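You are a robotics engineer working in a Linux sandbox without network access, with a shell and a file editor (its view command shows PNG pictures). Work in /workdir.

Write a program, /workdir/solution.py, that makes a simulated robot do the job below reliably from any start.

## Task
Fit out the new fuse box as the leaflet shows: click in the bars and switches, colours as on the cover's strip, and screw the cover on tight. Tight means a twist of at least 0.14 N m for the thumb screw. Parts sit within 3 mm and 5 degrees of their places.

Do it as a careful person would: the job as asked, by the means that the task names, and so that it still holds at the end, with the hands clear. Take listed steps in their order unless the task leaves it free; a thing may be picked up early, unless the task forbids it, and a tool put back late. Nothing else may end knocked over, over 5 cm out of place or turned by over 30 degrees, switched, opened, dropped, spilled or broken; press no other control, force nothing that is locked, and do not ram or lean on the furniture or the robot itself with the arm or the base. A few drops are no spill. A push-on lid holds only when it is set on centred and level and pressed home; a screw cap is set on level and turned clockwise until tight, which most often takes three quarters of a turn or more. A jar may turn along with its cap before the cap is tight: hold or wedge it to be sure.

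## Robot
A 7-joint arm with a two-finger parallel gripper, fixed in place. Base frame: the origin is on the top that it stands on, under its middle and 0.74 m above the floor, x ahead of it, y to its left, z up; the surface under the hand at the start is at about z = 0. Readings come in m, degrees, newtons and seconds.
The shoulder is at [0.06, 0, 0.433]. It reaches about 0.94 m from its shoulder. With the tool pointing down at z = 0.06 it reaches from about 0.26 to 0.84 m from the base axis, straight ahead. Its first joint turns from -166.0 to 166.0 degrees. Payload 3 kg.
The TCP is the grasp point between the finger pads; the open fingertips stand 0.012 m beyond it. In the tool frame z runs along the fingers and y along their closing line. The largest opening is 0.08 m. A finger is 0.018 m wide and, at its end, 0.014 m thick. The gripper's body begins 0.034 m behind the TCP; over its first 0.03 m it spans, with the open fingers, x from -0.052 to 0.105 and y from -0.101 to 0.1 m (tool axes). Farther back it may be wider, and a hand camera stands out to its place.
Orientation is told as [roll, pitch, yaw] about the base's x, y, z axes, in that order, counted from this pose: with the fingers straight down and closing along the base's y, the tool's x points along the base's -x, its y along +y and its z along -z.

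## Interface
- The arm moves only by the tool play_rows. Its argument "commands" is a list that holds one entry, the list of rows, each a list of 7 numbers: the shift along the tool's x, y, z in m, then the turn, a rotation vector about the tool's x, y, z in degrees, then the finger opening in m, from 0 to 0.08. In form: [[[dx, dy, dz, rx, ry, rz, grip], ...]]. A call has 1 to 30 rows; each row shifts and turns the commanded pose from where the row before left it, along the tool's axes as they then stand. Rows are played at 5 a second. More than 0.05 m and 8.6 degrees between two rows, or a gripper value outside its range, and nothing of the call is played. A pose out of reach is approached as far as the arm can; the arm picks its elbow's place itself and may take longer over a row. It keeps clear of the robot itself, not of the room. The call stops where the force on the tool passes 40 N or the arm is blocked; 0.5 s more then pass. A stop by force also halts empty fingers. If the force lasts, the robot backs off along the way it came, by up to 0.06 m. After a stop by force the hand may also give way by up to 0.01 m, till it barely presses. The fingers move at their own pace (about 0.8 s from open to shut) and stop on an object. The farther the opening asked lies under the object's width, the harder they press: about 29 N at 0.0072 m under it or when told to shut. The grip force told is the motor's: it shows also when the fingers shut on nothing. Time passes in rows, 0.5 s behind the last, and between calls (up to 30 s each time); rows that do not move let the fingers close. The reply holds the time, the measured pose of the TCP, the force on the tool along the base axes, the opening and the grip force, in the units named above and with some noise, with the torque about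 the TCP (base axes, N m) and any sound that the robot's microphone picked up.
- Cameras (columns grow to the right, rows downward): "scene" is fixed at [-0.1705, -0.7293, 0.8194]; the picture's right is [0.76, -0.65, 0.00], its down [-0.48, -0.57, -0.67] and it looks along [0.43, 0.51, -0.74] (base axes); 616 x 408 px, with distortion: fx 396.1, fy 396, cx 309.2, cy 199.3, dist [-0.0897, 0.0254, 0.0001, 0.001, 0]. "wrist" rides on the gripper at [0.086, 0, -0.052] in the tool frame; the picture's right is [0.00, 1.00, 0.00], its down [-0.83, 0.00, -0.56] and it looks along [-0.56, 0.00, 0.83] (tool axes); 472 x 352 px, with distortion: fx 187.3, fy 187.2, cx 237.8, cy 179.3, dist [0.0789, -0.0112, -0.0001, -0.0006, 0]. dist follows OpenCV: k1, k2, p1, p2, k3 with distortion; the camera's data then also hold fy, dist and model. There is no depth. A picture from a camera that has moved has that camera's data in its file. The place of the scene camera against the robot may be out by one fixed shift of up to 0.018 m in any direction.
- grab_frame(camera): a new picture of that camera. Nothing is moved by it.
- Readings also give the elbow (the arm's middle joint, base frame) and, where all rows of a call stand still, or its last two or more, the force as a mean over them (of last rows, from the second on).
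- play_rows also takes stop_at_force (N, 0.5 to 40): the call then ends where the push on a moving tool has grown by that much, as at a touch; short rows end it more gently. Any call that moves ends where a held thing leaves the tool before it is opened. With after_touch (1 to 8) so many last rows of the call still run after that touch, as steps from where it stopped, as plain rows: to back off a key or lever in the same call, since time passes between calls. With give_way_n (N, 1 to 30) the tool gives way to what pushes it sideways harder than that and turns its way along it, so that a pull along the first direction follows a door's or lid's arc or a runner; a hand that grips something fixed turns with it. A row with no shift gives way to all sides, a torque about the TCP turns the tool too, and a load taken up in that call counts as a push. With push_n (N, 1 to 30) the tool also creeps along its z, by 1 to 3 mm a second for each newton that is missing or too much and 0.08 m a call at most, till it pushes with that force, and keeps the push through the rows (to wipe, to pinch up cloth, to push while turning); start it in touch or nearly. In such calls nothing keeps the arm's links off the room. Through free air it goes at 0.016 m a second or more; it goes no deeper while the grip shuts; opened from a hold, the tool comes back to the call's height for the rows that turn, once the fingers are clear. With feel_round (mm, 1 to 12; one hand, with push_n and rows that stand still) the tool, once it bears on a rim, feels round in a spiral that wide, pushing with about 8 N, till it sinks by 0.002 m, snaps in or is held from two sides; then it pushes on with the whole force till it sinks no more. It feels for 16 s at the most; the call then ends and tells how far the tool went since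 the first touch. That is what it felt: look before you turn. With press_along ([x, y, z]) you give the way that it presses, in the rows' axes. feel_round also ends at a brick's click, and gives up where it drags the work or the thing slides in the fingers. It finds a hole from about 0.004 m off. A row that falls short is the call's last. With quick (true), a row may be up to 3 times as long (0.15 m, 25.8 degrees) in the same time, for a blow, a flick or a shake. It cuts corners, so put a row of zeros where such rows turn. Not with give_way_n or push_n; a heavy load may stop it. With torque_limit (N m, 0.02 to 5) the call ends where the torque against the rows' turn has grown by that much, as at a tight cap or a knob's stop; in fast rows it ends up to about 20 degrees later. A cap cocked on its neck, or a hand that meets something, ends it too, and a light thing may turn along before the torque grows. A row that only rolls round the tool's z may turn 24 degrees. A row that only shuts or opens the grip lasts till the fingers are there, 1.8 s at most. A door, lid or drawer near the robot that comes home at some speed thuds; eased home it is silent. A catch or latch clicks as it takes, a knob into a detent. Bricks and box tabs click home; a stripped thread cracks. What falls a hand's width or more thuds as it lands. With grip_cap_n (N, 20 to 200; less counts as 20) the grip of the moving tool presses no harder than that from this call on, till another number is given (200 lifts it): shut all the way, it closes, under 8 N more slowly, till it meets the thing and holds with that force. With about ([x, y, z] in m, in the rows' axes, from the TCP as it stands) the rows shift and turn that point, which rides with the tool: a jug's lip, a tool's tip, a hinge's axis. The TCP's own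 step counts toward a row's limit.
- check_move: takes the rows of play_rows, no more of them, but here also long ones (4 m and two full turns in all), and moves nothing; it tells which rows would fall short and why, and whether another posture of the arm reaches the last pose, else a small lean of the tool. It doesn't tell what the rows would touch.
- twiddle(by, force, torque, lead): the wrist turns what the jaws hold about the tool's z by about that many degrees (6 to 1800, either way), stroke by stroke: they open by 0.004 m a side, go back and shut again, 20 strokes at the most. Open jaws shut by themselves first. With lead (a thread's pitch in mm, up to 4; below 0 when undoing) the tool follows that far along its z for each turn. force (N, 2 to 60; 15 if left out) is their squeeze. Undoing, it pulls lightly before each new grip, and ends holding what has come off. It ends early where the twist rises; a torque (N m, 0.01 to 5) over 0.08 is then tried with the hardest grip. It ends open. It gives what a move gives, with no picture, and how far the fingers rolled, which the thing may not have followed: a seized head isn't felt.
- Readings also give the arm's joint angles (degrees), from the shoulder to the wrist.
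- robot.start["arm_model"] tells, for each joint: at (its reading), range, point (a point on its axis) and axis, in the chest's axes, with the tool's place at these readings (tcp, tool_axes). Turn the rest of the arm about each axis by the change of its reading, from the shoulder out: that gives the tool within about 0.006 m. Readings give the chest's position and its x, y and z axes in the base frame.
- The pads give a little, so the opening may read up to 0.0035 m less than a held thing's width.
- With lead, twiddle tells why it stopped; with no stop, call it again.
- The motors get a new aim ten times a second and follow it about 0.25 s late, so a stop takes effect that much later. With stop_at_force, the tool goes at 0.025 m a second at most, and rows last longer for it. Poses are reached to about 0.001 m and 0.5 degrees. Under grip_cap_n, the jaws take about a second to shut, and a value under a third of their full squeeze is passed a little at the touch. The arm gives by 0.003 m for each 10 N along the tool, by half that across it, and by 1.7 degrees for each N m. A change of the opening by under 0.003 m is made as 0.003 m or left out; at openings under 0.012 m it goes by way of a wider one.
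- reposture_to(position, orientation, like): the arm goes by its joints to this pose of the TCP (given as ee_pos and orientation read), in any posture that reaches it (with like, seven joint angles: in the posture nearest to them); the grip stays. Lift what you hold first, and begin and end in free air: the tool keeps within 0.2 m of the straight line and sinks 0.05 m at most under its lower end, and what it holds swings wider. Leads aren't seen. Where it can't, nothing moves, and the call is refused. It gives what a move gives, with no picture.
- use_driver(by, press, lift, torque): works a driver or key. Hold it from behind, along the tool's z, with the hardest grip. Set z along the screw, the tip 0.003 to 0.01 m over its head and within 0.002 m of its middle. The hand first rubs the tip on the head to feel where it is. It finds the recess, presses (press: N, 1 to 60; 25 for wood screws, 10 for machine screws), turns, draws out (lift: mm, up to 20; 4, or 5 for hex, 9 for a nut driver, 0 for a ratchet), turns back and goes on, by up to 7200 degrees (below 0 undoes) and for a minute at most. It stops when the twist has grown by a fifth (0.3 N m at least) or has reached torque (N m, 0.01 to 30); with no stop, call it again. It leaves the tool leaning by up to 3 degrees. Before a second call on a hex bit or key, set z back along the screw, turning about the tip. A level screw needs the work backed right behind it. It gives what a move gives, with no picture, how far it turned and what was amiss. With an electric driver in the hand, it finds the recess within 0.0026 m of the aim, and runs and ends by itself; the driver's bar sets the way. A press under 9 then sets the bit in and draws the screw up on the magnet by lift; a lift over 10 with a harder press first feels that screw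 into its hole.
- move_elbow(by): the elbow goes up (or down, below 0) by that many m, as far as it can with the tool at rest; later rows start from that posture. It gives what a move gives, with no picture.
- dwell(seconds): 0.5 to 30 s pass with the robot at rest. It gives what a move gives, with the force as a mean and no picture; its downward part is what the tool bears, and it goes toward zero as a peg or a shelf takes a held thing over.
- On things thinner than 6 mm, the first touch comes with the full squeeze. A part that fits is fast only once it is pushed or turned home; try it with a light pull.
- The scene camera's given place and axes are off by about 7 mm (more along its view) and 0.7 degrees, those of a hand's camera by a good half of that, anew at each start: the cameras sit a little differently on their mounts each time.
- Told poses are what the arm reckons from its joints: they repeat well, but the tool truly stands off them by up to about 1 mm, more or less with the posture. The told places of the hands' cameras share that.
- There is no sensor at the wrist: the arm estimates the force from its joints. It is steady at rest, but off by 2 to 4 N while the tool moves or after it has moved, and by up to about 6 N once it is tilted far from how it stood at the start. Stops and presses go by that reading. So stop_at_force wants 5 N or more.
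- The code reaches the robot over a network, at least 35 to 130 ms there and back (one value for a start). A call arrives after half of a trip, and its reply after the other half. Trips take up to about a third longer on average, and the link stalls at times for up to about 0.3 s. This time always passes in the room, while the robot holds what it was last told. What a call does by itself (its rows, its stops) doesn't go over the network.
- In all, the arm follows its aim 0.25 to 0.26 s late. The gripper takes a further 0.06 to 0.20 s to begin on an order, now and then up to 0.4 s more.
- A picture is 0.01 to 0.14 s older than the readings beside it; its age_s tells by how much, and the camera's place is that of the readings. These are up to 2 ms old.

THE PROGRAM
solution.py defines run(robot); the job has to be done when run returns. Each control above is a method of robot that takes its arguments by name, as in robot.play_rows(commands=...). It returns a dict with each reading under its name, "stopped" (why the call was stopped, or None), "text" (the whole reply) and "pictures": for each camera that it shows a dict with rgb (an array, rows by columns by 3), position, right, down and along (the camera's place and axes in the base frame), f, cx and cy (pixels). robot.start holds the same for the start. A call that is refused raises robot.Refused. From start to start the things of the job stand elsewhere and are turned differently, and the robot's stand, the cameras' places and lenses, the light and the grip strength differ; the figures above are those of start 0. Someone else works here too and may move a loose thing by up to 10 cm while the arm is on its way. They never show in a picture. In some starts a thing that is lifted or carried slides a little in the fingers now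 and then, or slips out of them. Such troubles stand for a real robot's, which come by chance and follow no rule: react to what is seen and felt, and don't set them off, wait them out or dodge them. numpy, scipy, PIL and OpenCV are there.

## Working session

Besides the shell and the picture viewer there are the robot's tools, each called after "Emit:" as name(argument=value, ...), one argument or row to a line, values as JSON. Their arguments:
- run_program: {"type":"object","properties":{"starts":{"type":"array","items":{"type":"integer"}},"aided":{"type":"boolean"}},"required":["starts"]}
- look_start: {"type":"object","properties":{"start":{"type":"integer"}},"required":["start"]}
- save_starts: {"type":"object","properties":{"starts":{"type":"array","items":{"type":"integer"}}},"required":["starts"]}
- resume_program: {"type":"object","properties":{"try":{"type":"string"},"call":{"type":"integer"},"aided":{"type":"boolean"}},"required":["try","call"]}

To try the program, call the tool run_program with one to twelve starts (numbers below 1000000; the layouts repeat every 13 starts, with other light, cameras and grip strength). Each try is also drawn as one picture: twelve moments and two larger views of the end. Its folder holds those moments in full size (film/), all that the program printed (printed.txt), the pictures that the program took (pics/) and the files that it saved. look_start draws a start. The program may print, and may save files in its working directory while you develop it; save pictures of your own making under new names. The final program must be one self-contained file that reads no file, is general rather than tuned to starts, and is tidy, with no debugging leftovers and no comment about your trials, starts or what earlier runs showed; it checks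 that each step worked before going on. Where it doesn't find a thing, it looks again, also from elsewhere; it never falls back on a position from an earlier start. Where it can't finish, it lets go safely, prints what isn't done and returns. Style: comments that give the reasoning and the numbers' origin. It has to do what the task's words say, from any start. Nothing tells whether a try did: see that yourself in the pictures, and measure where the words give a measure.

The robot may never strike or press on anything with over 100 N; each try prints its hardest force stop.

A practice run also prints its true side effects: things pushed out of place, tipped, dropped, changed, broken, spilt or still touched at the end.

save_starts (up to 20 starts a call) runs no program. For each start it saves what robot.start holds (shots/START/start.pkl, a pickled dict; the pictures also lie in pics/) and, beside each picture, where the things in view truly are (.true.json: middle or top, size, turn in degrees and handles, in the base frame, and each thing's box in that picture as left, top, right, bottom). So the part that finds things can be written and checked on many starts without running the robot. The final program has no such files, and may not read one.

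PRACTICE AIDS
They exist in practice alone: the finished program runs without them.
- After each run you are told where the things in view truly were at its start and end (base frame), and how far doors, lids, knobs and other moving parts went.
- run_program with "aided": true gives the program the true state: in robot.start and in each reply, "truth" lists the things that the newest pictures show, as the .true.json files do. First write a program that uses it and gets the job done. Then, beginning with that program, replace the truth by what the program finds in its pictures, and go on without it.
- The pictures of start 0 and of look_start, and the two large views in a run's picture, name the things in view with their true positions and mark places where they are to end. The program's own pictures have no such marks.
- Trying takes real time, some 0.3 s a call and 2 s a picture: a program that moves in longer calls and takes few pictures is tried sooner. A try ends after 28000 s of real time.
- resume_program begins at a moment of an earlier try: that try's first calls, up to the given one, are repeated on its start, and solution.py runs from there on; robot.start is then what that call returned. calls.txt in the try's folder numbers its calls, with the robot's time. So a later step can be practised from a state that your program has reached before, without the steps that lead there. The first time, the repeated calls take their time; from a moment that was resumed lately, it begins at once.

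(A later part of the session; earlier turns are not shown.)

```bash
cd /workdir; cat src/g_hands.py
```

```text
# ------------------------------------------------------------------ looking, gripping, moving

# How far a held thing may be off in the fingers. The pads set it square; as a rule it keeps the height
# and the slant that it stood with, but it can slide down, or swing about their line.
STEADY, SLID, SWUNG = (1.5, 1, .1, .1, .05, .5), (1.5, 1, 2.5, .1, .05, .5), (1.5, 1, 2.5, .1, 2, .5)


class Worker:
    """The arm, its camera and what they know of the bench."""

    def __init__(self, robot):
        self.arm, self.bench, self.table = Arm(robot), Bench(), None
        self.eye = Eye(inverse(self.arm.pose) @ camera_pose(robot.start['pictures']['wrist']))
        # The thing in the fingers, and how it is held.
        self.held = self.grip = None

    # ---------------------------------------------------------- moving

    @property
    def load(self):
        return self.held.at(inverse(self.grip.pose)) if self.held else None

    def check_hold(self):
        """Keep track of the held thing; the pads give by up to 3.5 mm, more means that it is gone."""
        if self.held:
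            self.held.pose = self.arm.pose @ self.load.pose
            if abs(self.arm.width - self.grip.width) > min(3.6, .6 * self.grip.width):
                thing, self.held = self.held, None
                thing.lost = True
                raise Trouble(f'the {thing.name} is not in the fingers')

    def move(self, goal, step=45.0, **options):
        reached = self.arm.go(goal, step, **options)
        self.check_hold()
        return reached

    def feel_to(self, goal):
        """Go slowly and stop at a touch; the force reading is up to 4 N off while the arm moves."""
        return self.move(goal, 4.0, stop_at_force=9)

    def travel(self, goal, opening=None, then=()):
        """Go to a pose over the top of everything. False if that or what follows is out of reach."""
        arm = self.arm
        legs = route(arm.aim, goal, self.grip.width if self.held else opening, self.load,
                     [thing for thing in self.bench.tall if thing is not self.held])
        for leg in legs or ():
            if leg is not legs[0]:
                arm.untwist()
                self.check_hold()
            if not self.held:
                arm.grip = float(opening)
            if leg is legs[-1] and not arm.can(leg + list(then)):
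                return False
            reached = arm.play(leg)
            self.check_hold()
            if not reached:
                raise Trouble('the arm was stopped on its way')
        return bool(legs)

    def rise(self):
        top = raised(self.arm.aim, self.arm.width, self.load)
        self.move(top, 20.0)

    # ---------------------------------------------------------- looking

    def photo(self):
        arm = self.arm
        return Photo(arm.robot.grab_frame(camera='wrist')['pictures']['wrist'], self.eye, arm.pose[:3, 3], arm.width)

    def look_at(self, point, spin=0.0, distance=280.0):
        """A photo of a point from about this distance, or None."""
        outward = unit((point - SHOULDER) * (1, 1, 0))
        tool = tool_pose(0, 0, 0, math.degrees(math.atan2(outward[1], outward[0])) + spin)
        # Aim with the upper half of the picture; the fingers hide some of the lower.
        ray = (tool @ self.eye.mount)[:3, :3] @ unit(np.array((0, -.15, 1)))
        tool[:3, 3] = point - distance * ray - carry(tool, self.eye.mount[:3, 3])
        for out, up in sorted(itertools.product(range(-300, 301, 30), (0, 60, 120)), key=lambda step: math.hypot(*step)):
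            goal = shift(*outward[:2] * out, up) @ tool
            if ease(goal) > 20 and room(hand(goal, 0), self.bench.tall) > 25 and self.travel(goal, 0):
                return self.photo()
        return None

    def views(self, centre, reach, distance=280.0):
        """Photos that cover the table round centre, the nearest first, each with the point that it is aimed at."""
        points = square_grid(centre, 4, .75 * distance, 0).reshape(-1, 3)
        offsets = np.linalg.norm(points - points[len(points) // 2], axis=1)
        for count, index in enumerate(np.argsort(offsets, kind='stable')):
            point = points[index]
            wanted = not count or (self.table.bears(MODELS[SCREW].at(shift(*point))) if self.table else point[0] > -100)
            if offsets[index] <= reach and wanted and 150 < np.linalg.norm((point - SHOULDER)[:2]) < 950:
                if photo := self.look_at(point, 90.0 * (count % 2), distance):
                    yield point, photo

    def survey(self):
        """Find the kit, and how the camera truly sits on the hand."""
        arm, bench, photos = self.arm, self.bench, []
        arm.grip = 0.0
        # Steep and slanting views in turn, all from higher than the leaflet stands.
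        ring = [from_polar([azimuth, 380, 330, 0, 5, 0] if k % 2 else [azimuth, 420, 340, 0, 25, 0])
                for k, azimuth in enumerate(range(-70, 99, 21))]
        for pose in ring if to_polar(arm.pose)[0] < 14 else ring[::-1]:
            arm.play(arc(arm.aim, pose))
            photos.append(self.photo())
        bench.discover(['box'], photos)
        for point, photo in self.views((400, 0), 450, 480.0) if bench.missing(['box']) else ():
            photos.append(photo)
            bench.discover(['box'], photos[-3:], point, 300)
            if not bench.missing(['box']):
                break
        if bench.missing(['box']):
            raise Trouble('the box is nowhere to be seen')
        fit(bench.things, photos, [STAND], radii=(8, 5, 3, 2, 2, 2), calibrate=True)
        self.eye.calibrated = True
        bench.discover(['cover'], photos, bench.box.middle, 480)
        # The leaflet leans behind the box. Anywhere else, the room's long edges could pass for it.
        behind = carry(bench.box.pose, (0, 260, 0))
        bench.discover(['leaflet'], photos, behind, 220)
        # Only views with the hand turned tell a shift of the camera from a shift of the box.
        for spin, distance in ((90, 230), (170, 280), (90, 300), (-70, 260)):
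            if photo := self.look_at(bench.box.middle, spin, distance + 150 * bool(bench.missing(['leaflet']))):
                photos.append(photo)
                fit(bench.named('box', 'cover'), photos, bench.tall, radii=(9, 6, 4, 3, 2, 2), calibrate=True)
                bench.discover(['leaflet'], photos, behind, 220)
        for leaflet in bench.named('leaflet'):
            bench.refresh(leaflet, photos)
        names = [name for name in KIT if name != 'leaflet']
        bench.discover(names, photos, bench.box.middle, 620)
        self.confirm()
        self.table = Table(bench.things, photos)
        self.complete(names, photos)
        self.table = Table(bench.things, photos)
        bench.things += [MODELS[SCREW].at(rack.pose @ hole) for rack in bench.named(RACK) for hole in RACK_HOLES]
        return True

    def confirm(self):
        """Clutter can pass for a part in one view, so a doubtful find has to show in another."""
        for thing in [thing for thing in self.bench.things if thing.doubtful]:
            photos = (self.look_at(thing.middle, spin, 240) for spin in (45, 135))
            thing.doubtful = False
            if not any(photo and self.bench.refresh(thing, [photo]) for photo in photos):
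                self.bench.things.remove(thing)

    def complete(self, names, photos=None):
        """Look closer, all over the table, for the things of these kinds that are still missing."""
        bench, photos = self.bench, [] if photos is None else photos
        for point, photo in self.views(bench.box.middle, 650) if bench.missing(names) else ():
            photos.append(photo)
            bench.discover(names, photos[-1:] + photos[-3:-1], point, 190)
            self.confirm()
            if not bench.missing(names):
                break

    def find_again(self, thing):
        """Search for a thing that is not where it was: round its old place first, then ever farther.

        Returns the photo that shows it."""
        bench, old = self.bench, thing.middle * (1, 1, 0)
        tumbles, thing.lost = [np.eye(4), *TUMBLES.get(thing.name, ())], True
        if thing.name == SCREW:
            # A screw stands only in its rack, which may have been moved with it.
            tumbles, rack = tumbles[1:], bench.named(RACK)[0]
            photo = self.find_again(rack)
            for hole in RACK_HOLES:
                thing.pose = rack.pose @ hole
                if room([thing], bench.but(rack), 1) > 0 and bench.refresh(thing, [photo]):
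                    thing.lost = False
                    return photo
        for point, photo in self.views(old, 650, 380.0 if thing.shape.radius > 120 else 280.0):
            found = [pair for tumble in tumbles for pair in candidates(resting(thing, tumble), [photo], bench.but(thing), point, 170, 3)]
            if found:
                thing.pose, thing.colours = max(found, key=lambda pair: pair[0])[1].pose, []
                thing.lost, thing.fresh = False, True
                bench.note_colour(thing, [photo])
                return photo
        raise Trouble(f'the {thing.name} is nowhere to be seen')

    def check_round(self, thing, photo):
        """Measure a thing and its neighbours anew; those that have gone are marked as lost."""
        for other in [thing] + self.bench.but(thing, self.held, *self.bench.tall)[1:]:
            if other is thing or gap(other, thing, 121) < 120:
                seen = self.bench.refresh(other, [photo])
                other.lost = seen is False or (other is thing and not seen and not thing.fresh)

    # ---------------------------------------------------------- gripping

    def grasp(self, thing, grips, then=lambda grip: (), suits=lambda: True):
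        """Take a thing by the first of the grips that the arm can do, with what is to follow. False if there is none."""
        arm = self.arm
        for grip in itertools.islice(grips, 8):
            tool = thing.pose @ grip.pose @ grip.skew
            if self.travel(above(thing, tool, grip.opening), grip.opening, [tool, *then(grip)]):
                break
        else:
            return False
        self.check_round(thing, self.photo())
        planned, tool, thing.fresh = tool, thing.pose @ grip.pose @ grip.skew, False
        if thing.lost or not suits() or max(apart(planned, tool)) > 12 or leeway(thing, grip, self.bench.but(thing), False) < 0:
            raise Trouble(f'the {thing.name} is not as it seemed')
        self.move(above(thing, tool, grip.opening))
        if not self.feel_to(tool):
            raise Trouble(f'the fingers met something on the way down to the {thing.name}')
        arm.open(0)
        self.held, self.grip = thing, Grip(grip.pose @ inverse(tool) @ arm.pose, grip.width, grip.opening)
        self.check_hold()
        return True

    def measure_hold(self, photo):
        """See how the held thing really sits between the fingers. False if the photo doesn't tell."""
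        def attempt(pose, slack, doubt=0.0):
            seen = self.held.at(photo.tool @ pose)
            (share,), _ = fit([seen], [photo], self.bench.but(self.held), slack, (8, 5, 3, 2, 2), frame=photo.tool)
            return share - doubt, inverse(photo.tool) @ seen.pose

        known = self.load.pose
        tries = [attempt(shift(z=slid) @ known, SLID, .01 * slid) for slid in (0, 4, 8)]
        tries += [attempt(turn(y=swung) @ known, SWUNG, .1) for swung in (6, -6)]
        if self.held.name in (NARROW, WIDE) and known[2, 2] < -.9:
            tries.append(attempt(known @ turn(z=180), SLID, .15))
        if max(share for share, _ in tries) < .6:
            tries += [attempt(turn(y=swung) @ shift(z=slid) @ known, SWUNG, .15) for swung in range(-54, 55, 12) for slid in (0, 8)]
        share, pose = max(tries, key=lambda one: one[0])
        if share > .45:
            # One photo tells the range only to 1 %, which would show as a sideways error, too.
            if abs(pose[2, 3] - known[2, 3]) < 2 and apart(pose, known)[1] < 3:
                pose = attempt(known, STEADY)[1]
            self.held.pose, self.grip = photo.tool @ pose, self.grip._replace(pose=inverse(pose))
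        return share > .45

    def release(self, opening):
        thing, self.held = self.held, None
        self.arm.open(opening)
        self.move(above(thing, self.arm.aim, opening), 20.0)

    def put_down(self, placed):
        """Stand the held thing on the table as placed shows it. False if that is out of reach."""
        thing, planned = self.held, placed.pose @ self.grip.pose
        if not self.travel(raised(planned, self.grip.width, self.load), then=[planned]):
            return False
        sure, tool = self.measure_hold(self.photo()), placed.pose @ self.grip.pose
        if apart(planned, tool)[1] > 12:
            raise Trouble(f'the {thing.name} has swung in the fingers')
        self.move(raised(tool, self.grip.width, self.load))
        self.feel_to(shift(z=-1.5) @ tool)
        if thing.pose[2, 3] - placed.pose[2, 3] > (6 if sure else 20):
            raise Trouble(f'something is in the way of the {thing.name}')
        thing.pose = placed.pose
        self.release(self.grip.opening)
        return True

    def let_go(self):
        """Lift the hand clear, and leave anything held on a free spot: at rest if possible, else as it hangs."""
        self.rise()
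        if thing := self.held:
            others = self.bench.but(thing)
            for posture in settled(thing), resting(thing, thing.pose):
                spots = (placed for placed in free_spots(posture, thing.middle, (0, 45, -45, 90, -90), others, self.table)
                         if leeway(placed, self.grip, others) > 5)
                if any(map(self.put_down, itertools.islice(spots, 0, 30, 5))):
                    return
            self.feel_to(shift(z=-lowest([thing]) - 1.5) @ self.arm.aim)
            self.release(self.grip.opening)

    def set_aside(self, thing, seat, keep_out=()):
        """Carry a part to a free spot from which it can be fitted. False if there is no way."""
        for grips, placed in carries(thing, seat, self.bench.but(thing), keep_out, self.table, self.bench.tall):
            def then(grip):
                up, over = (raised(one.pose @ grip.pose, grip.width, thing.at(inverse(grip.pose))) for one in (thing, placed))
                return [up, *arc(up, over), placed.pose @ grip.pose]

            if self.grasp(thing, grips, then):
                return self.put_down(placed)
        return False

    def drag(self, thing, leg):
        """Slide a large thing over the table and see where it ends."""
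        if not self.grasp(thing, drag_grips(thing, leg, self.bench.but(thing)), lambda grip: [shift(*leg) @ thing.pose @ grip.pose]):
            raise Trouble(f'no grip on the {thing.name} is within reach')
        # The arm sags under a sideways pull and would press the heavy box on to the table, so that is eased up a little.
        # It then takes some 13 N to move; twice that means it has met something.
        lift = 4 * (thing.name == 'box')
        self.move(shift(z=lift) @ self.arm.aim)
        self.move(shift(*leg) @ self.arm.aim, 10.0, stop_at_force=30)
        self.move(shift(z=-thing.pose[2, 3].clip(0, lift)) @ self.arm.aim)
        self.release(self.grip.opening)
        self.find_again(thing)
```

```bash
cd /workdir; cat src/h_job.py; cat dev/hook.py
```

```text
# ------------------------------------------------------------------ the job

# Heights in the box: a screw's tip when it rests on the thread, and the TCP that holds its knob all the way down.
SCREW_REST, KNOB_Z = 68.5, 98.0
# The task asks for 0.14 N m; the rest is a margin for the arm's estimate.
TIGHT = .2, .16


class Job(Worker):
    """The leaflet's steps."""

    def __init__(self, robot):
        super().__init__(robot)
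        self.slots, self.done, self.strokes = [], [], collections.Counter()

    def persist(self, action, tries=8):
        """Repeat an action until it reports success; each trouble leaves the hand empty and clear."""
        reason = 'it did not come out right'
        for _ in range(tries):
            try:
                self.let_go()
                for thing in self.bench.things:
                    if thing.lost:
                        self.find_again(thing)
                if action():
                    return
            except Trouble as trouble:
                reason = str(trouble)
        raise Trouble(reason)

    def one(self, name):
        self.complete([name])
        if not self.bench.named(name):
            raise Trouble(f'the {name} is nowhere to be seen')
        return self.bench.named(name)[0]

    # ---------------------------------------------------------- getting ready

    def read_cover(self):
        cover = self.one('cover')
        # Two sides, since glare can wash the colours out.
        photos = [photo for spin in (0, 90) if (photo := self.look_at(carry(cover.pose, (0, STRIP_Y, COVER_TOP)), spin, 220))]
        cover.lost = not (photos and self.bench.refresh(cover, photos))
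        self.slots = None if cover.lost else read_strip(cover, photos, self.bench.but(cover))
        return bool(self.slots)

    def make_way(self, thing, seat, keep_out=(), insist=True):
        """Move a part out of keep_out, to where it can be picked up for its seat."""
        bench = self.bench
        loose = [other for other in bench.named(*BAR_SEATS, NARROW, WIDE) if other is not thing and not other.lost]
        fixed = bench.but(thing, *loose)
        if thing.name == 'cover':
            return self.shift_cover(thing, seat, keep_out, fixed, loose)
        if self.set_aside(thing, seat, keep_out):
            return None
        # A part that is hemmed in needs its neighbours moved first.
        for (grip, *_), _ in carries(thing, seat, fixed, keep_out, self.table, bench.tall) if insist else ():
            space = hand(thing.pose @ grip.pose @ grip.skew, grip.opening)
            for other in loose:
                if room(space, [other]) < 6:
                    self.make_way(other, bench.box.pose @ usual_seat(other), [*keep_out, *space], False)
            return self.make_way(thing, seat, keep_out, False)
        raise Trouble(f'there is no way to move the {thing.name} to a free spot')

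    def shift_cover(self, cover, seat, keep_out, fixed, loose):
        """Slide the cover to where its handle is within reach; failing that, to where it can be carried off."""
        def merit(grips):
            def rate(pose):
                moved = cover.at(pose)
                return max(leeway(moved, grip, fixed) for grip in grips) if room([moved], keep_out, 16) > 15 else 0
            return rate

        handles = [grip for grip in fitting_grips(cover) if seat_leeway(cover, grip, seat, self.bench.tall) > 0]
        sides = [grip for grip in pinches(cover, 3) if abs(grip.pose[0, 3]) < 100]
        if not (handles and self.slide(cover, merit(handles), fixed, loose, keep_out) or self.set_aside(cover, seat, keep_out)
                or self.slide(cover, merit(sides), fixed, loose, keep_out)):
            raise Trouble('there is no room to move the cover')

    def slide(self, thing, merit, fixed, loose, keep_out=()):
        for legs, in_the_way in slides(thing, merit, fixed, loose, self.table):
            path = sweep(thing, legs)
            goal = (path[-1] if thing.name == 'box' else keep_out[-1] if keep_out else self.bench.box).pose
            for other in in_the_way:
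                if room([other], path, 13) < 12:
                    self.make_way(other, goal @ usual_seat(other), [*path, *keep_out])
            ends = thing.middle + np.cumsum(legs, 0)
            for end in ends:
                self.drag(thing, (end - thing.middle) * (1, 1, 0))
            return True
        return False

    def place_box(self):
        """Close to its base the arm can't hold its fingers straight down, so the box may have to be drawn out."""
        bench = self.bench
        merit, loose = box_merit(bench.box.pose, bench.tall), bench.named(*BAR_SEATS, NARROW, WIDE, 'cover')
        if merit < 7 and self.slide(bench.box, lambda pose: box_merit(pose, bench.tall) - max(merit + 4, 0),
                                    bench.but(bench.box, *loose), loose):
            return False
        if merit < 0:
            raise Trouble('there is no room to slide the box')
        return True

    # ---------------------------------------------------------- fitting

    def fetch(self, things, seat, suits=lambda thing: True):
        """Pick up the handiest of these parts. False if one had to be moved first."""
        bench = self.bench
        place = bench.box.pose @ seat
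        model = MODELS[things[0].name]
        if max(seat_leeway(model, grip, place, bench.tall) for grip in fitting_grips(model)) < 0:
            self.place_box()
            return False
        options = [(direct_grips(thing, place, bench.but(thing), bench.tall), thing) for thing in things]
        grips, thing = max(options, key=lambda pair: (pair[0][0][0] if pair[0] else 0) - gap(pair[1], bench.box, 900) / 100)
        if self.grasp(thing, (grip for _, grip in grips), lambda grip: [raised(thing.pose @ grip.pose, grip.width, thing.at(inverse(grip.pose)))],
                      lambda: suits(thing)):
            return True
        self.make_way(thing, place)
        return False

    def tool_for(self, seat, x=0.0, y=0.0, z=0.0):
        """The tool's pose that has the held part this far from its seat."""
        return self.bench.box.pose @ shift(x, y, z) @ seat @ self.grip.pose

    def measure(self):
        """Measure the held part and the box in one photo, so that the camera's own errors cancel."""
        photo, box = self.photo(), self.bench.box
        self.measure_hold(photo)
        if not self.bench.refresh(box, [photo]):
            box.lost = True
            self.rise()
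            self.find_again(box)
            return False
        return True

    def bring(self, seat, x, z):
        """Carry the held part over the box and lower it to x and z from its seat."""
        def as_planned():
            return (self.measure() and apart(near, self.tool_for(seat, x, z=z))[1] < 12
                    and room(hand(self.tool_for(seat), self.grip.width), [self.bench.box], 1) > .3)

        for _ in range(4):
            near = self.tool_for(seat, x, z=z)
            if not self.travel(raised(near, self.grip.width, self.load), then=[self.tool_for(seat)]):
                break
            if as_planned():
                near = self.tool_for(seat, x, z=z)
                self.move(raised(near, self.grip.width, self.load))
                if self.feel_to(near) and as_planned():
                    return
        raise Trouble(f'the {self.held.name} does not get to its place')

    def push_home(self, forces, **options):
        """Press with growing force until the part clicks."""
        heard = ''
        for force in forces:
            self.arm.press(force, **options)
            options, heard = {}, self.arm.heard
            if 'snap' in heard:
                break
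        # The arm bends a little under the load, so a part may slip home only as that ends.
        self.arm.press(2, 3)
        self.check_hold()
        return 'snap' in heard + self.arm.heard

    def leave(self, seat):
        thing = self.held
        self.bench.join(thing, seat)
        self.release(FITTING[thing.name][2])

    def fit_bar(self, name):
        seat = bar_seat(name)
        if not self.fetch([self.one(name)], seat):
            return False
        # The clips stand 6 mm over the floor and leave 0.6 mm all round.
        for _ in range(3):
            self.bring(seat, 0, 8)
            self.move(self.tool_for(seat, z=7))
            self.arm.settle(self.tool_for(seat, z=7))
            if self.push_home((8, 18, 26, 30), feel_round=2):
                self.leave(seat)
                return True
        raise Trouble(f'the {name} does not click in')

    def switches_for(self, slot):
        """The loose switches of a slot's colour; all are matched to all open slots at once."""
        loose, slots = self.bench.named(NARROW, WIDE), [other for other in self.slots if other not in self.done]
        costs = [[hue_cost(thing.colours, colour) + 9 * ((thing.name == WIDE) != (modules == 2)) for colour, modules, _ in slots]
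                 for thing in loose]
        return [loose[a] for a, b in zip(*linear_sum_assignment(np.reshape(costs, (-1, len(slots)))))
                if slots[b][0] == slot[0] and costs[a][b] < 9]

    def fit_switch(self, slot):
        colour, _, x = slot
        if not self.switches_for(slot):
            self.complete([NARROW, WIDE])
        if not self.switches_for(slot):
            raise Trouble(f'no {colour} switch is to be seen')
        seat = shift(x, 0, ON_RAIL)
        if not self.fetch(self.switches_for(slot), seat, lambda thing: thing in self.switches_for(slot)):
            return False
        # Each switch comes down 2 mm clear of the last and moves up to it just over the rail; the last one does so
        # over the rail's end stop, which stands 18 mm above the seat. The row has 0.3 mm of play per switch.
        height = 22 if x < -90 else 9
        for extra in (.2, -.7, 1):
            self.bring(seat, -2, 23)
            self.feel_to(self.tool_for(seat, -2, z=height))
            self.move(self.tool_for(seat, extra, z=height), 1.0)
            self.feel_to(self.tool_for(seat, extra, z=7))
            if self.push_home((10, 18, 26, 30, 30)):
                self.leave(seat)
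                self.done.append(slot)
                return True
        raise Trouble(f'the {colour} switch does not click in')

    def fit_cover(self):
        seat = shift(z=RIM)
        if not self.fetch([self.one('cover')], seat):
            return False
        # The window meets the switches' noses 16 mm over the seat, with 1 mm of play all round.
        self.bring(seat, 0, 21)
        for x, y in ((0, 0), (0, 1), (0, -1), (1, 0), (-1, 0)):
            self.move(self.tool_for(seat, x, y, 19))
            self.arm.settle(self.tool_for(seat, x, y, 19))
            self.feel_to(self.tool_for(seat, x, y, -1))
            if self.held.pose[2, 3] < RIM + 3:
                self.leave(seat)
                return True
        raise Trouble('the cover does not go down')

    def screw_tool(self, x):
        """Where each stroke on a screw begins. The fingers clear the switches only within 30 degrees of the box's y axis."""
        box = self.bench.box.pose
        yaw = max((0, 180), key=lambda yaw: min(ease(box @ tool_pose(x, 0, z, yaw + end)) for end in (-30, 30) for z in (KNOB_Z, 150)))
        return box @ tool_pose(x, 0, KNOB_Z, yaw + 30)

    def fit_screw(self, x):
        bench, seat = self.bench, shift(x, 0, SCREW_REST)
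        if not self.fetch(bench.named(SCREW), seat):
            return False

        def merit(seat):
            placed = self.held.at(bench.box.pose @ seat)
            return (min(leeway(placed, self.grip._replace(opening=FITTING[SCREW][2]), [bench.box, *bench.tall]), 10)
                    - abs(to_polar(self.tool_for(seat))[5] - to_polar(self.screw_tool(x))[5]) / 100)

        seat = max((seat @ turn(z=yaw) for yaw in range(0, 360, 15)), key=merit)
        for _ in range(3):
            self.bring(seat, 0, 15)
            self.move(self.tool_for(seat, z=13))
            self.arm.settle(self.tool_for(seat, z=13))
            self.arm.press(5, feel_round=3)
            self.check_hold()
            # The tip goes 10 mm down through the cover before it meets the thread.
            if self.held.pose[2, 3] < SCREW_REST + 4:
                self.leave(seat)
                return True
        raise Trouble('the screw does not go into its hole')

    def tighten(self, x):
        arm, box = self.arm, self.bench.box
        if not self.travel(raised(self.screw_tool(x), 32), 32):
            raise Trouble('the screw is out of reach')
        box.lost = not self.bench.refresh(box, [self.photo()])
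        if box.lost or not (self.move(raised(self.screw_tool(x), 32)) and self.feel_to(self.screw_tool(x))):
            return False
        # Six turns of 0.8 mm bring a screw home. Most of that needs no feel, and plain rows are quicker.
        while self.strokes[x] < 27:
            self.strokes[x] += 3
            arm.spin(60, 3)
            arm.go(self.screw_tool(x))
        tight = slipped = 0
        for _ in range(40):
            # The fingers slip at about 0.22 N m, weak ones sooner; then less is asked.
            arm.twiddle(by=60, force=40, torque=TIGHT[slipped > 1], lead=.8)
            if arm.width < 27:
                raise Trouble('the screw is not between the fingers')
            reached = 'torque asked' in str(arm.reply['stopped'])
            tight, slipped = tight + reached, slipped + (not reached and arm.reply.get('strokes', 1) > 1)
            # The arm's estimate of the twist is rough, so it has to show twice.
            if tight > 1:
                return True
            arm.go(self.screw_tool(x))
        raise Trouble('the screw does not get tight')

    def steps(self):
        yield 'finding the kit', self.survey
        yield 'reading the cover', self.read_cover
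        yield 'bringing the box within reach', self.place_box
        for name in BAR_SEATS:
            yield f'the {name}', functools.partial(self.fit_bar, name)
        # The leaflet has the wide switches first, then the row from their end on.
        for slot in sorted(self.slots, key=lambda slot: (-slot[1], -slot[2])):
            yield f'the {slot[0]} switch', functools.partial(self.fit_switch, slot)
        yield 'the cover', self.fit_cover
        for x in (-POST_X, POST_X):
            yield 'a thumb screw', functools.partial(self.fit_screw, x)
            yield 'tightening a thumb screw', functools.partial(self.tighten, x)


def run(robot):
    job = Job(robot)
    try:
        for step, action in job.steps():
            job.persist(action)
    except Trouble as trouble:
        print(f'Not done: {step} and all after it, because {trouble}.')
    with contextlib.suppress(Trouble):
        job.let_go()

# ================= development hook =================
import pickle,time,traceback,sys
np.set_printoptions(precision=1,suppress=True,linewidth=200)
_LOG=open('log.txt','w');_D=[0];_X=[0];_N=[0];_P=[0];_J=[None];_T0=time.process_time()
def log(*a): print(f'{_N[0]:4d} '+' '*_D[0],*a,file=_LOG,flush=True)
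def _f(x):
    if isinstance(x,Thing): return f'{x.name}@{twist(x.pose).round(1)}'
    if isinstance(x,np.ndarray): return str(twist(x).round(1)) if x.shape==(4,4) else str(x.round(1))
    if isinstance(x,(list,tuple)): return '['+','.join(_f(v) for v in x[:3])+']'
    if isinstance(x,float): return f'{x:.2f}'
    return '' if callable(x) or hasattr(x,'__next__') or isinstance(x,(Photo,dict)) else str(x)
def _wrap(cls,name,after=None):
    f=getattr(cls,name)
    def g(self,*a,**k):
        log(name,*map(_f,a));_D[0]+=1
        try:
            r=f(self,*a,**k)
            if after: after(self,r,*a)
            return r
        except Trouble as t:
            if not hasattr(t,'told'): t.told=1;log('TROUBLE',t)
            raise
        finally: _D[0]-=1
    setattr(cls,name,g)
def _state(job):
    return dict(things=[(t.name,t.shape.prisms,t.pose,t.colours,t.lost) for t in job.bench.things],wanted=job.bench.wanted,fix=job.eye.fix,mount=job.eye.mount,
      table=job.table and (job.table.grid,job.table.mask),slots=job.slots,done=job.done,call=_N[0],aim=job.arm.aim,pose=job.arm.pose,grip=job.arm.grip,
      held=job.held and job.bench.things.index(job.held),hold=job.grip and tuple(job.grip))
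def _restore(job,s):
    job.bench.things=[]
    for n,p,T,c,l in s['things']:
        t=Thing(n,Shape(p),T);t.colours,t.lost=c,l;job.bench.things.append(t)
    job.bench.wanted=s['wanted'];job.eye.fix=s['fix'];job.eye.mount=s['mount'];job.eye.calibrated=True;job.slots=s['slots'];job.done=s['done']
    job.table=Table.__new__(Table);job.table.grid,job.table.mask=s['table'];job.arm.grip=s['grip']
    job.held=None if s['held'] is None else job.bench.things[s['held']];job.grip=s['hold'] and Grip(*s['hold'])
class _Spy:
    def __init__(s,r): s.r=r;s.start=r.start;s.Refused=r.Refused
    def __getattr__(s,n):
        def g(**k):
            try: r=getattr(s.r,n)(**k)
            except s.Refused as e: log('REFUSED',n,str(e)[:200]);raise
            _N[0]+=1
            if n=='reposture_to' and not r['stopped']: log('untwist',_J[0].arm.reply['joint angles'],'->',r['joint angles']);return r
            o={a:b for a,b in k.items() if a not in('commands','press_along')}
            if n=='grab_frame':
                _P[0]+=1
                if _J[0].table: pickle.dump(dict(pic=dict(r['pictures']['wrist']),pose=_J[0].arm.pose,width=_J[0].arm.width,state={**_state(_J[0]),'table':None,'things':[(*t[:3],[],t[4]) for t in _state(_J[0])['things']]}),open(f'p{_N[0]:04d}.pkl','wb'))
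                else: pickle.dump(dict(pic=dict(r['pictures']['wrist']),pose=_J[0].arm.pose,width=_J[0].arm.width),open(f'p{_N[0]:04d}.pkl','wb'))
                log('photo')
            elif n=='check_move':
                if 'fall short' in r['text']: log('CHECK',r['text'][:260].replace('\n',' '))
            elif o or r['stopped'] or r.get('heard') or n!='play_rows':
                log('>',n[:7],o,np.array(r['ee_pos'])*1000,'F',r['ft_force'],'w',round(r['width']*1000,1),'STOP '+str(r['stopped'])[:110] if r['stopped'] else '','HEARD '+str(r['heard']) if r.get('heard') else '',' | '.join(l for l in r['text'].split('\n') if not l.startswith(('joint','mean f','stops so','clock','ee_pos','ft_force','width','elbow','chest','heard','stopped','grasp_f'))) if n in('twiddle','reposture_to') or 'feel_round' in k or 'torque_limit' in k else '')
            return r
        return g
def _things(job,*_):
    log('fix',_f(job.eye.fix),'cpu',round(time.process_time()-_T0))
    for t in job.bench.things: log(_f(t),min(('blue','black','green','yellow','orange','red','purple'),key=lambda c:hue_cost(t.colours,c)) if t.colours else '')
_wrap(Job,'survey',_things)
for _n in 'shift_cover complete set_aside drag put_down make_way fit_bar fit_switch fit_cover bring fit_screw'.split():
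    if hasattr(Job,_n): _wrap(Job,_n)
_wrap(Job,'find_again',lambda j,r,t:log('found',_f(t)))
_wrap(Job,'read_cover',lambda j,r:log(j.slots and [s[0] for s in j.slots]))
_wrap(Job,'place_box',lambda j,r:log('merit',round(box_merit(j.bench.box.pose,j.bench.tall)),_f(j.bench.box)))
_wrap(Job,'grasp',lambda j,r,*a:log('NO REACH') if not r else log('grip',_f(j.grip.pose@FINGERS_DOWN),'w',round(j.arm.width,1),'q',j.arm.reply['joint angles']))
_wrap(Job,'push_home',lambda j,r,*a:log('clicked' if r else 'NO CLICK',_f(inverse(j.bench.box.pose)@j.held.pose)))
_wrap(Job,'tighten',lambda j,r,*a:(j.rise(),j.photo(),log('tight',r,j.arm.reply['joint angles'])))
_fit=fit;_last=[]
def fit(things,*a,**k):
    r=_fit(things,*a,**k);_last.append((round(float(r[0][0]),2),int(r[1][0])));return r
_refresh=Bench.refresh
def _r(self,t,ph):
    T=t.pose;_last.clear();r=_refresh(self,t,ph);d=apart(T,t.pose)
    if r is False or d[0]>2 or d[1]>2 or t.name=='box': log('refresh',t.name,r,_last,'moved',twist(inverse(T)@t.pose).round(1))
    return r
Bench.refresh=_r
_mh=Job.measure_hold
def _m(self,ph):
    T=self.grip.pose;_last.clear();r=_mh(self,ph);log('hold',r,[s for s,_ in _last][:8],_f(self.grip.pose@FINGERS_DOWN));return r
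Job.measure_hold=_m
_play=Arm.play
def _p(self,poses,**o):
    r=_play(self,poses,**o)
    if not r and not self.reply['stopped'] and 'push_n' not in o: log('SHORT',_f(poses[-1]),_f(self.pose),self.reply['joint angles'],self.reply['text'][:200].replace('\n',' '))
    return r
Arm.play=_p
_persist=Job.persist;_K=[-1]
def _ps(self,action,*a):
    _K[0]+=1;pickle.dump(_state(self),open(f's{_K[0]:02d}.pkl','wb'));log('=== step',_K[0],'clock',self.arm.reply['clock'],'cpu',round(time.process_time()-_T0))
    if _K[0]>STOP_AFTER: raise Trouble('dev stop')
    if _K[0]>=SKIP_TO: _persist(self,action,*a)
Job.persist=_ps
_init=Job.__init__
def _i(self,robot):
    _init(self,robot);_J[0]=self
    if STATE: s=pickle.loads(STATE);_restore(self,s);_N[0]=s['call']+_X[0]
Job.__init__=_i
_run=run
def run(robot):
    spy=_Spy(robot)
    if STATE:
        Job.survey=lambda s:True
        if 'wrist' not in robot.start.get('pictures',{}): spy.start={**robot.start,'pictures':robot.grab_frame(camera='wrist')['pictures']};_X[0]=1
    try: _run(spy)
    except Exception: log(traceback.format_exc());print(traceback.format_exc()[-600:])
    log('END photos',_P[0],'cpu',round(time.process_time()-_T0),'clock',_J[0].arm.reply['clock'])
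```

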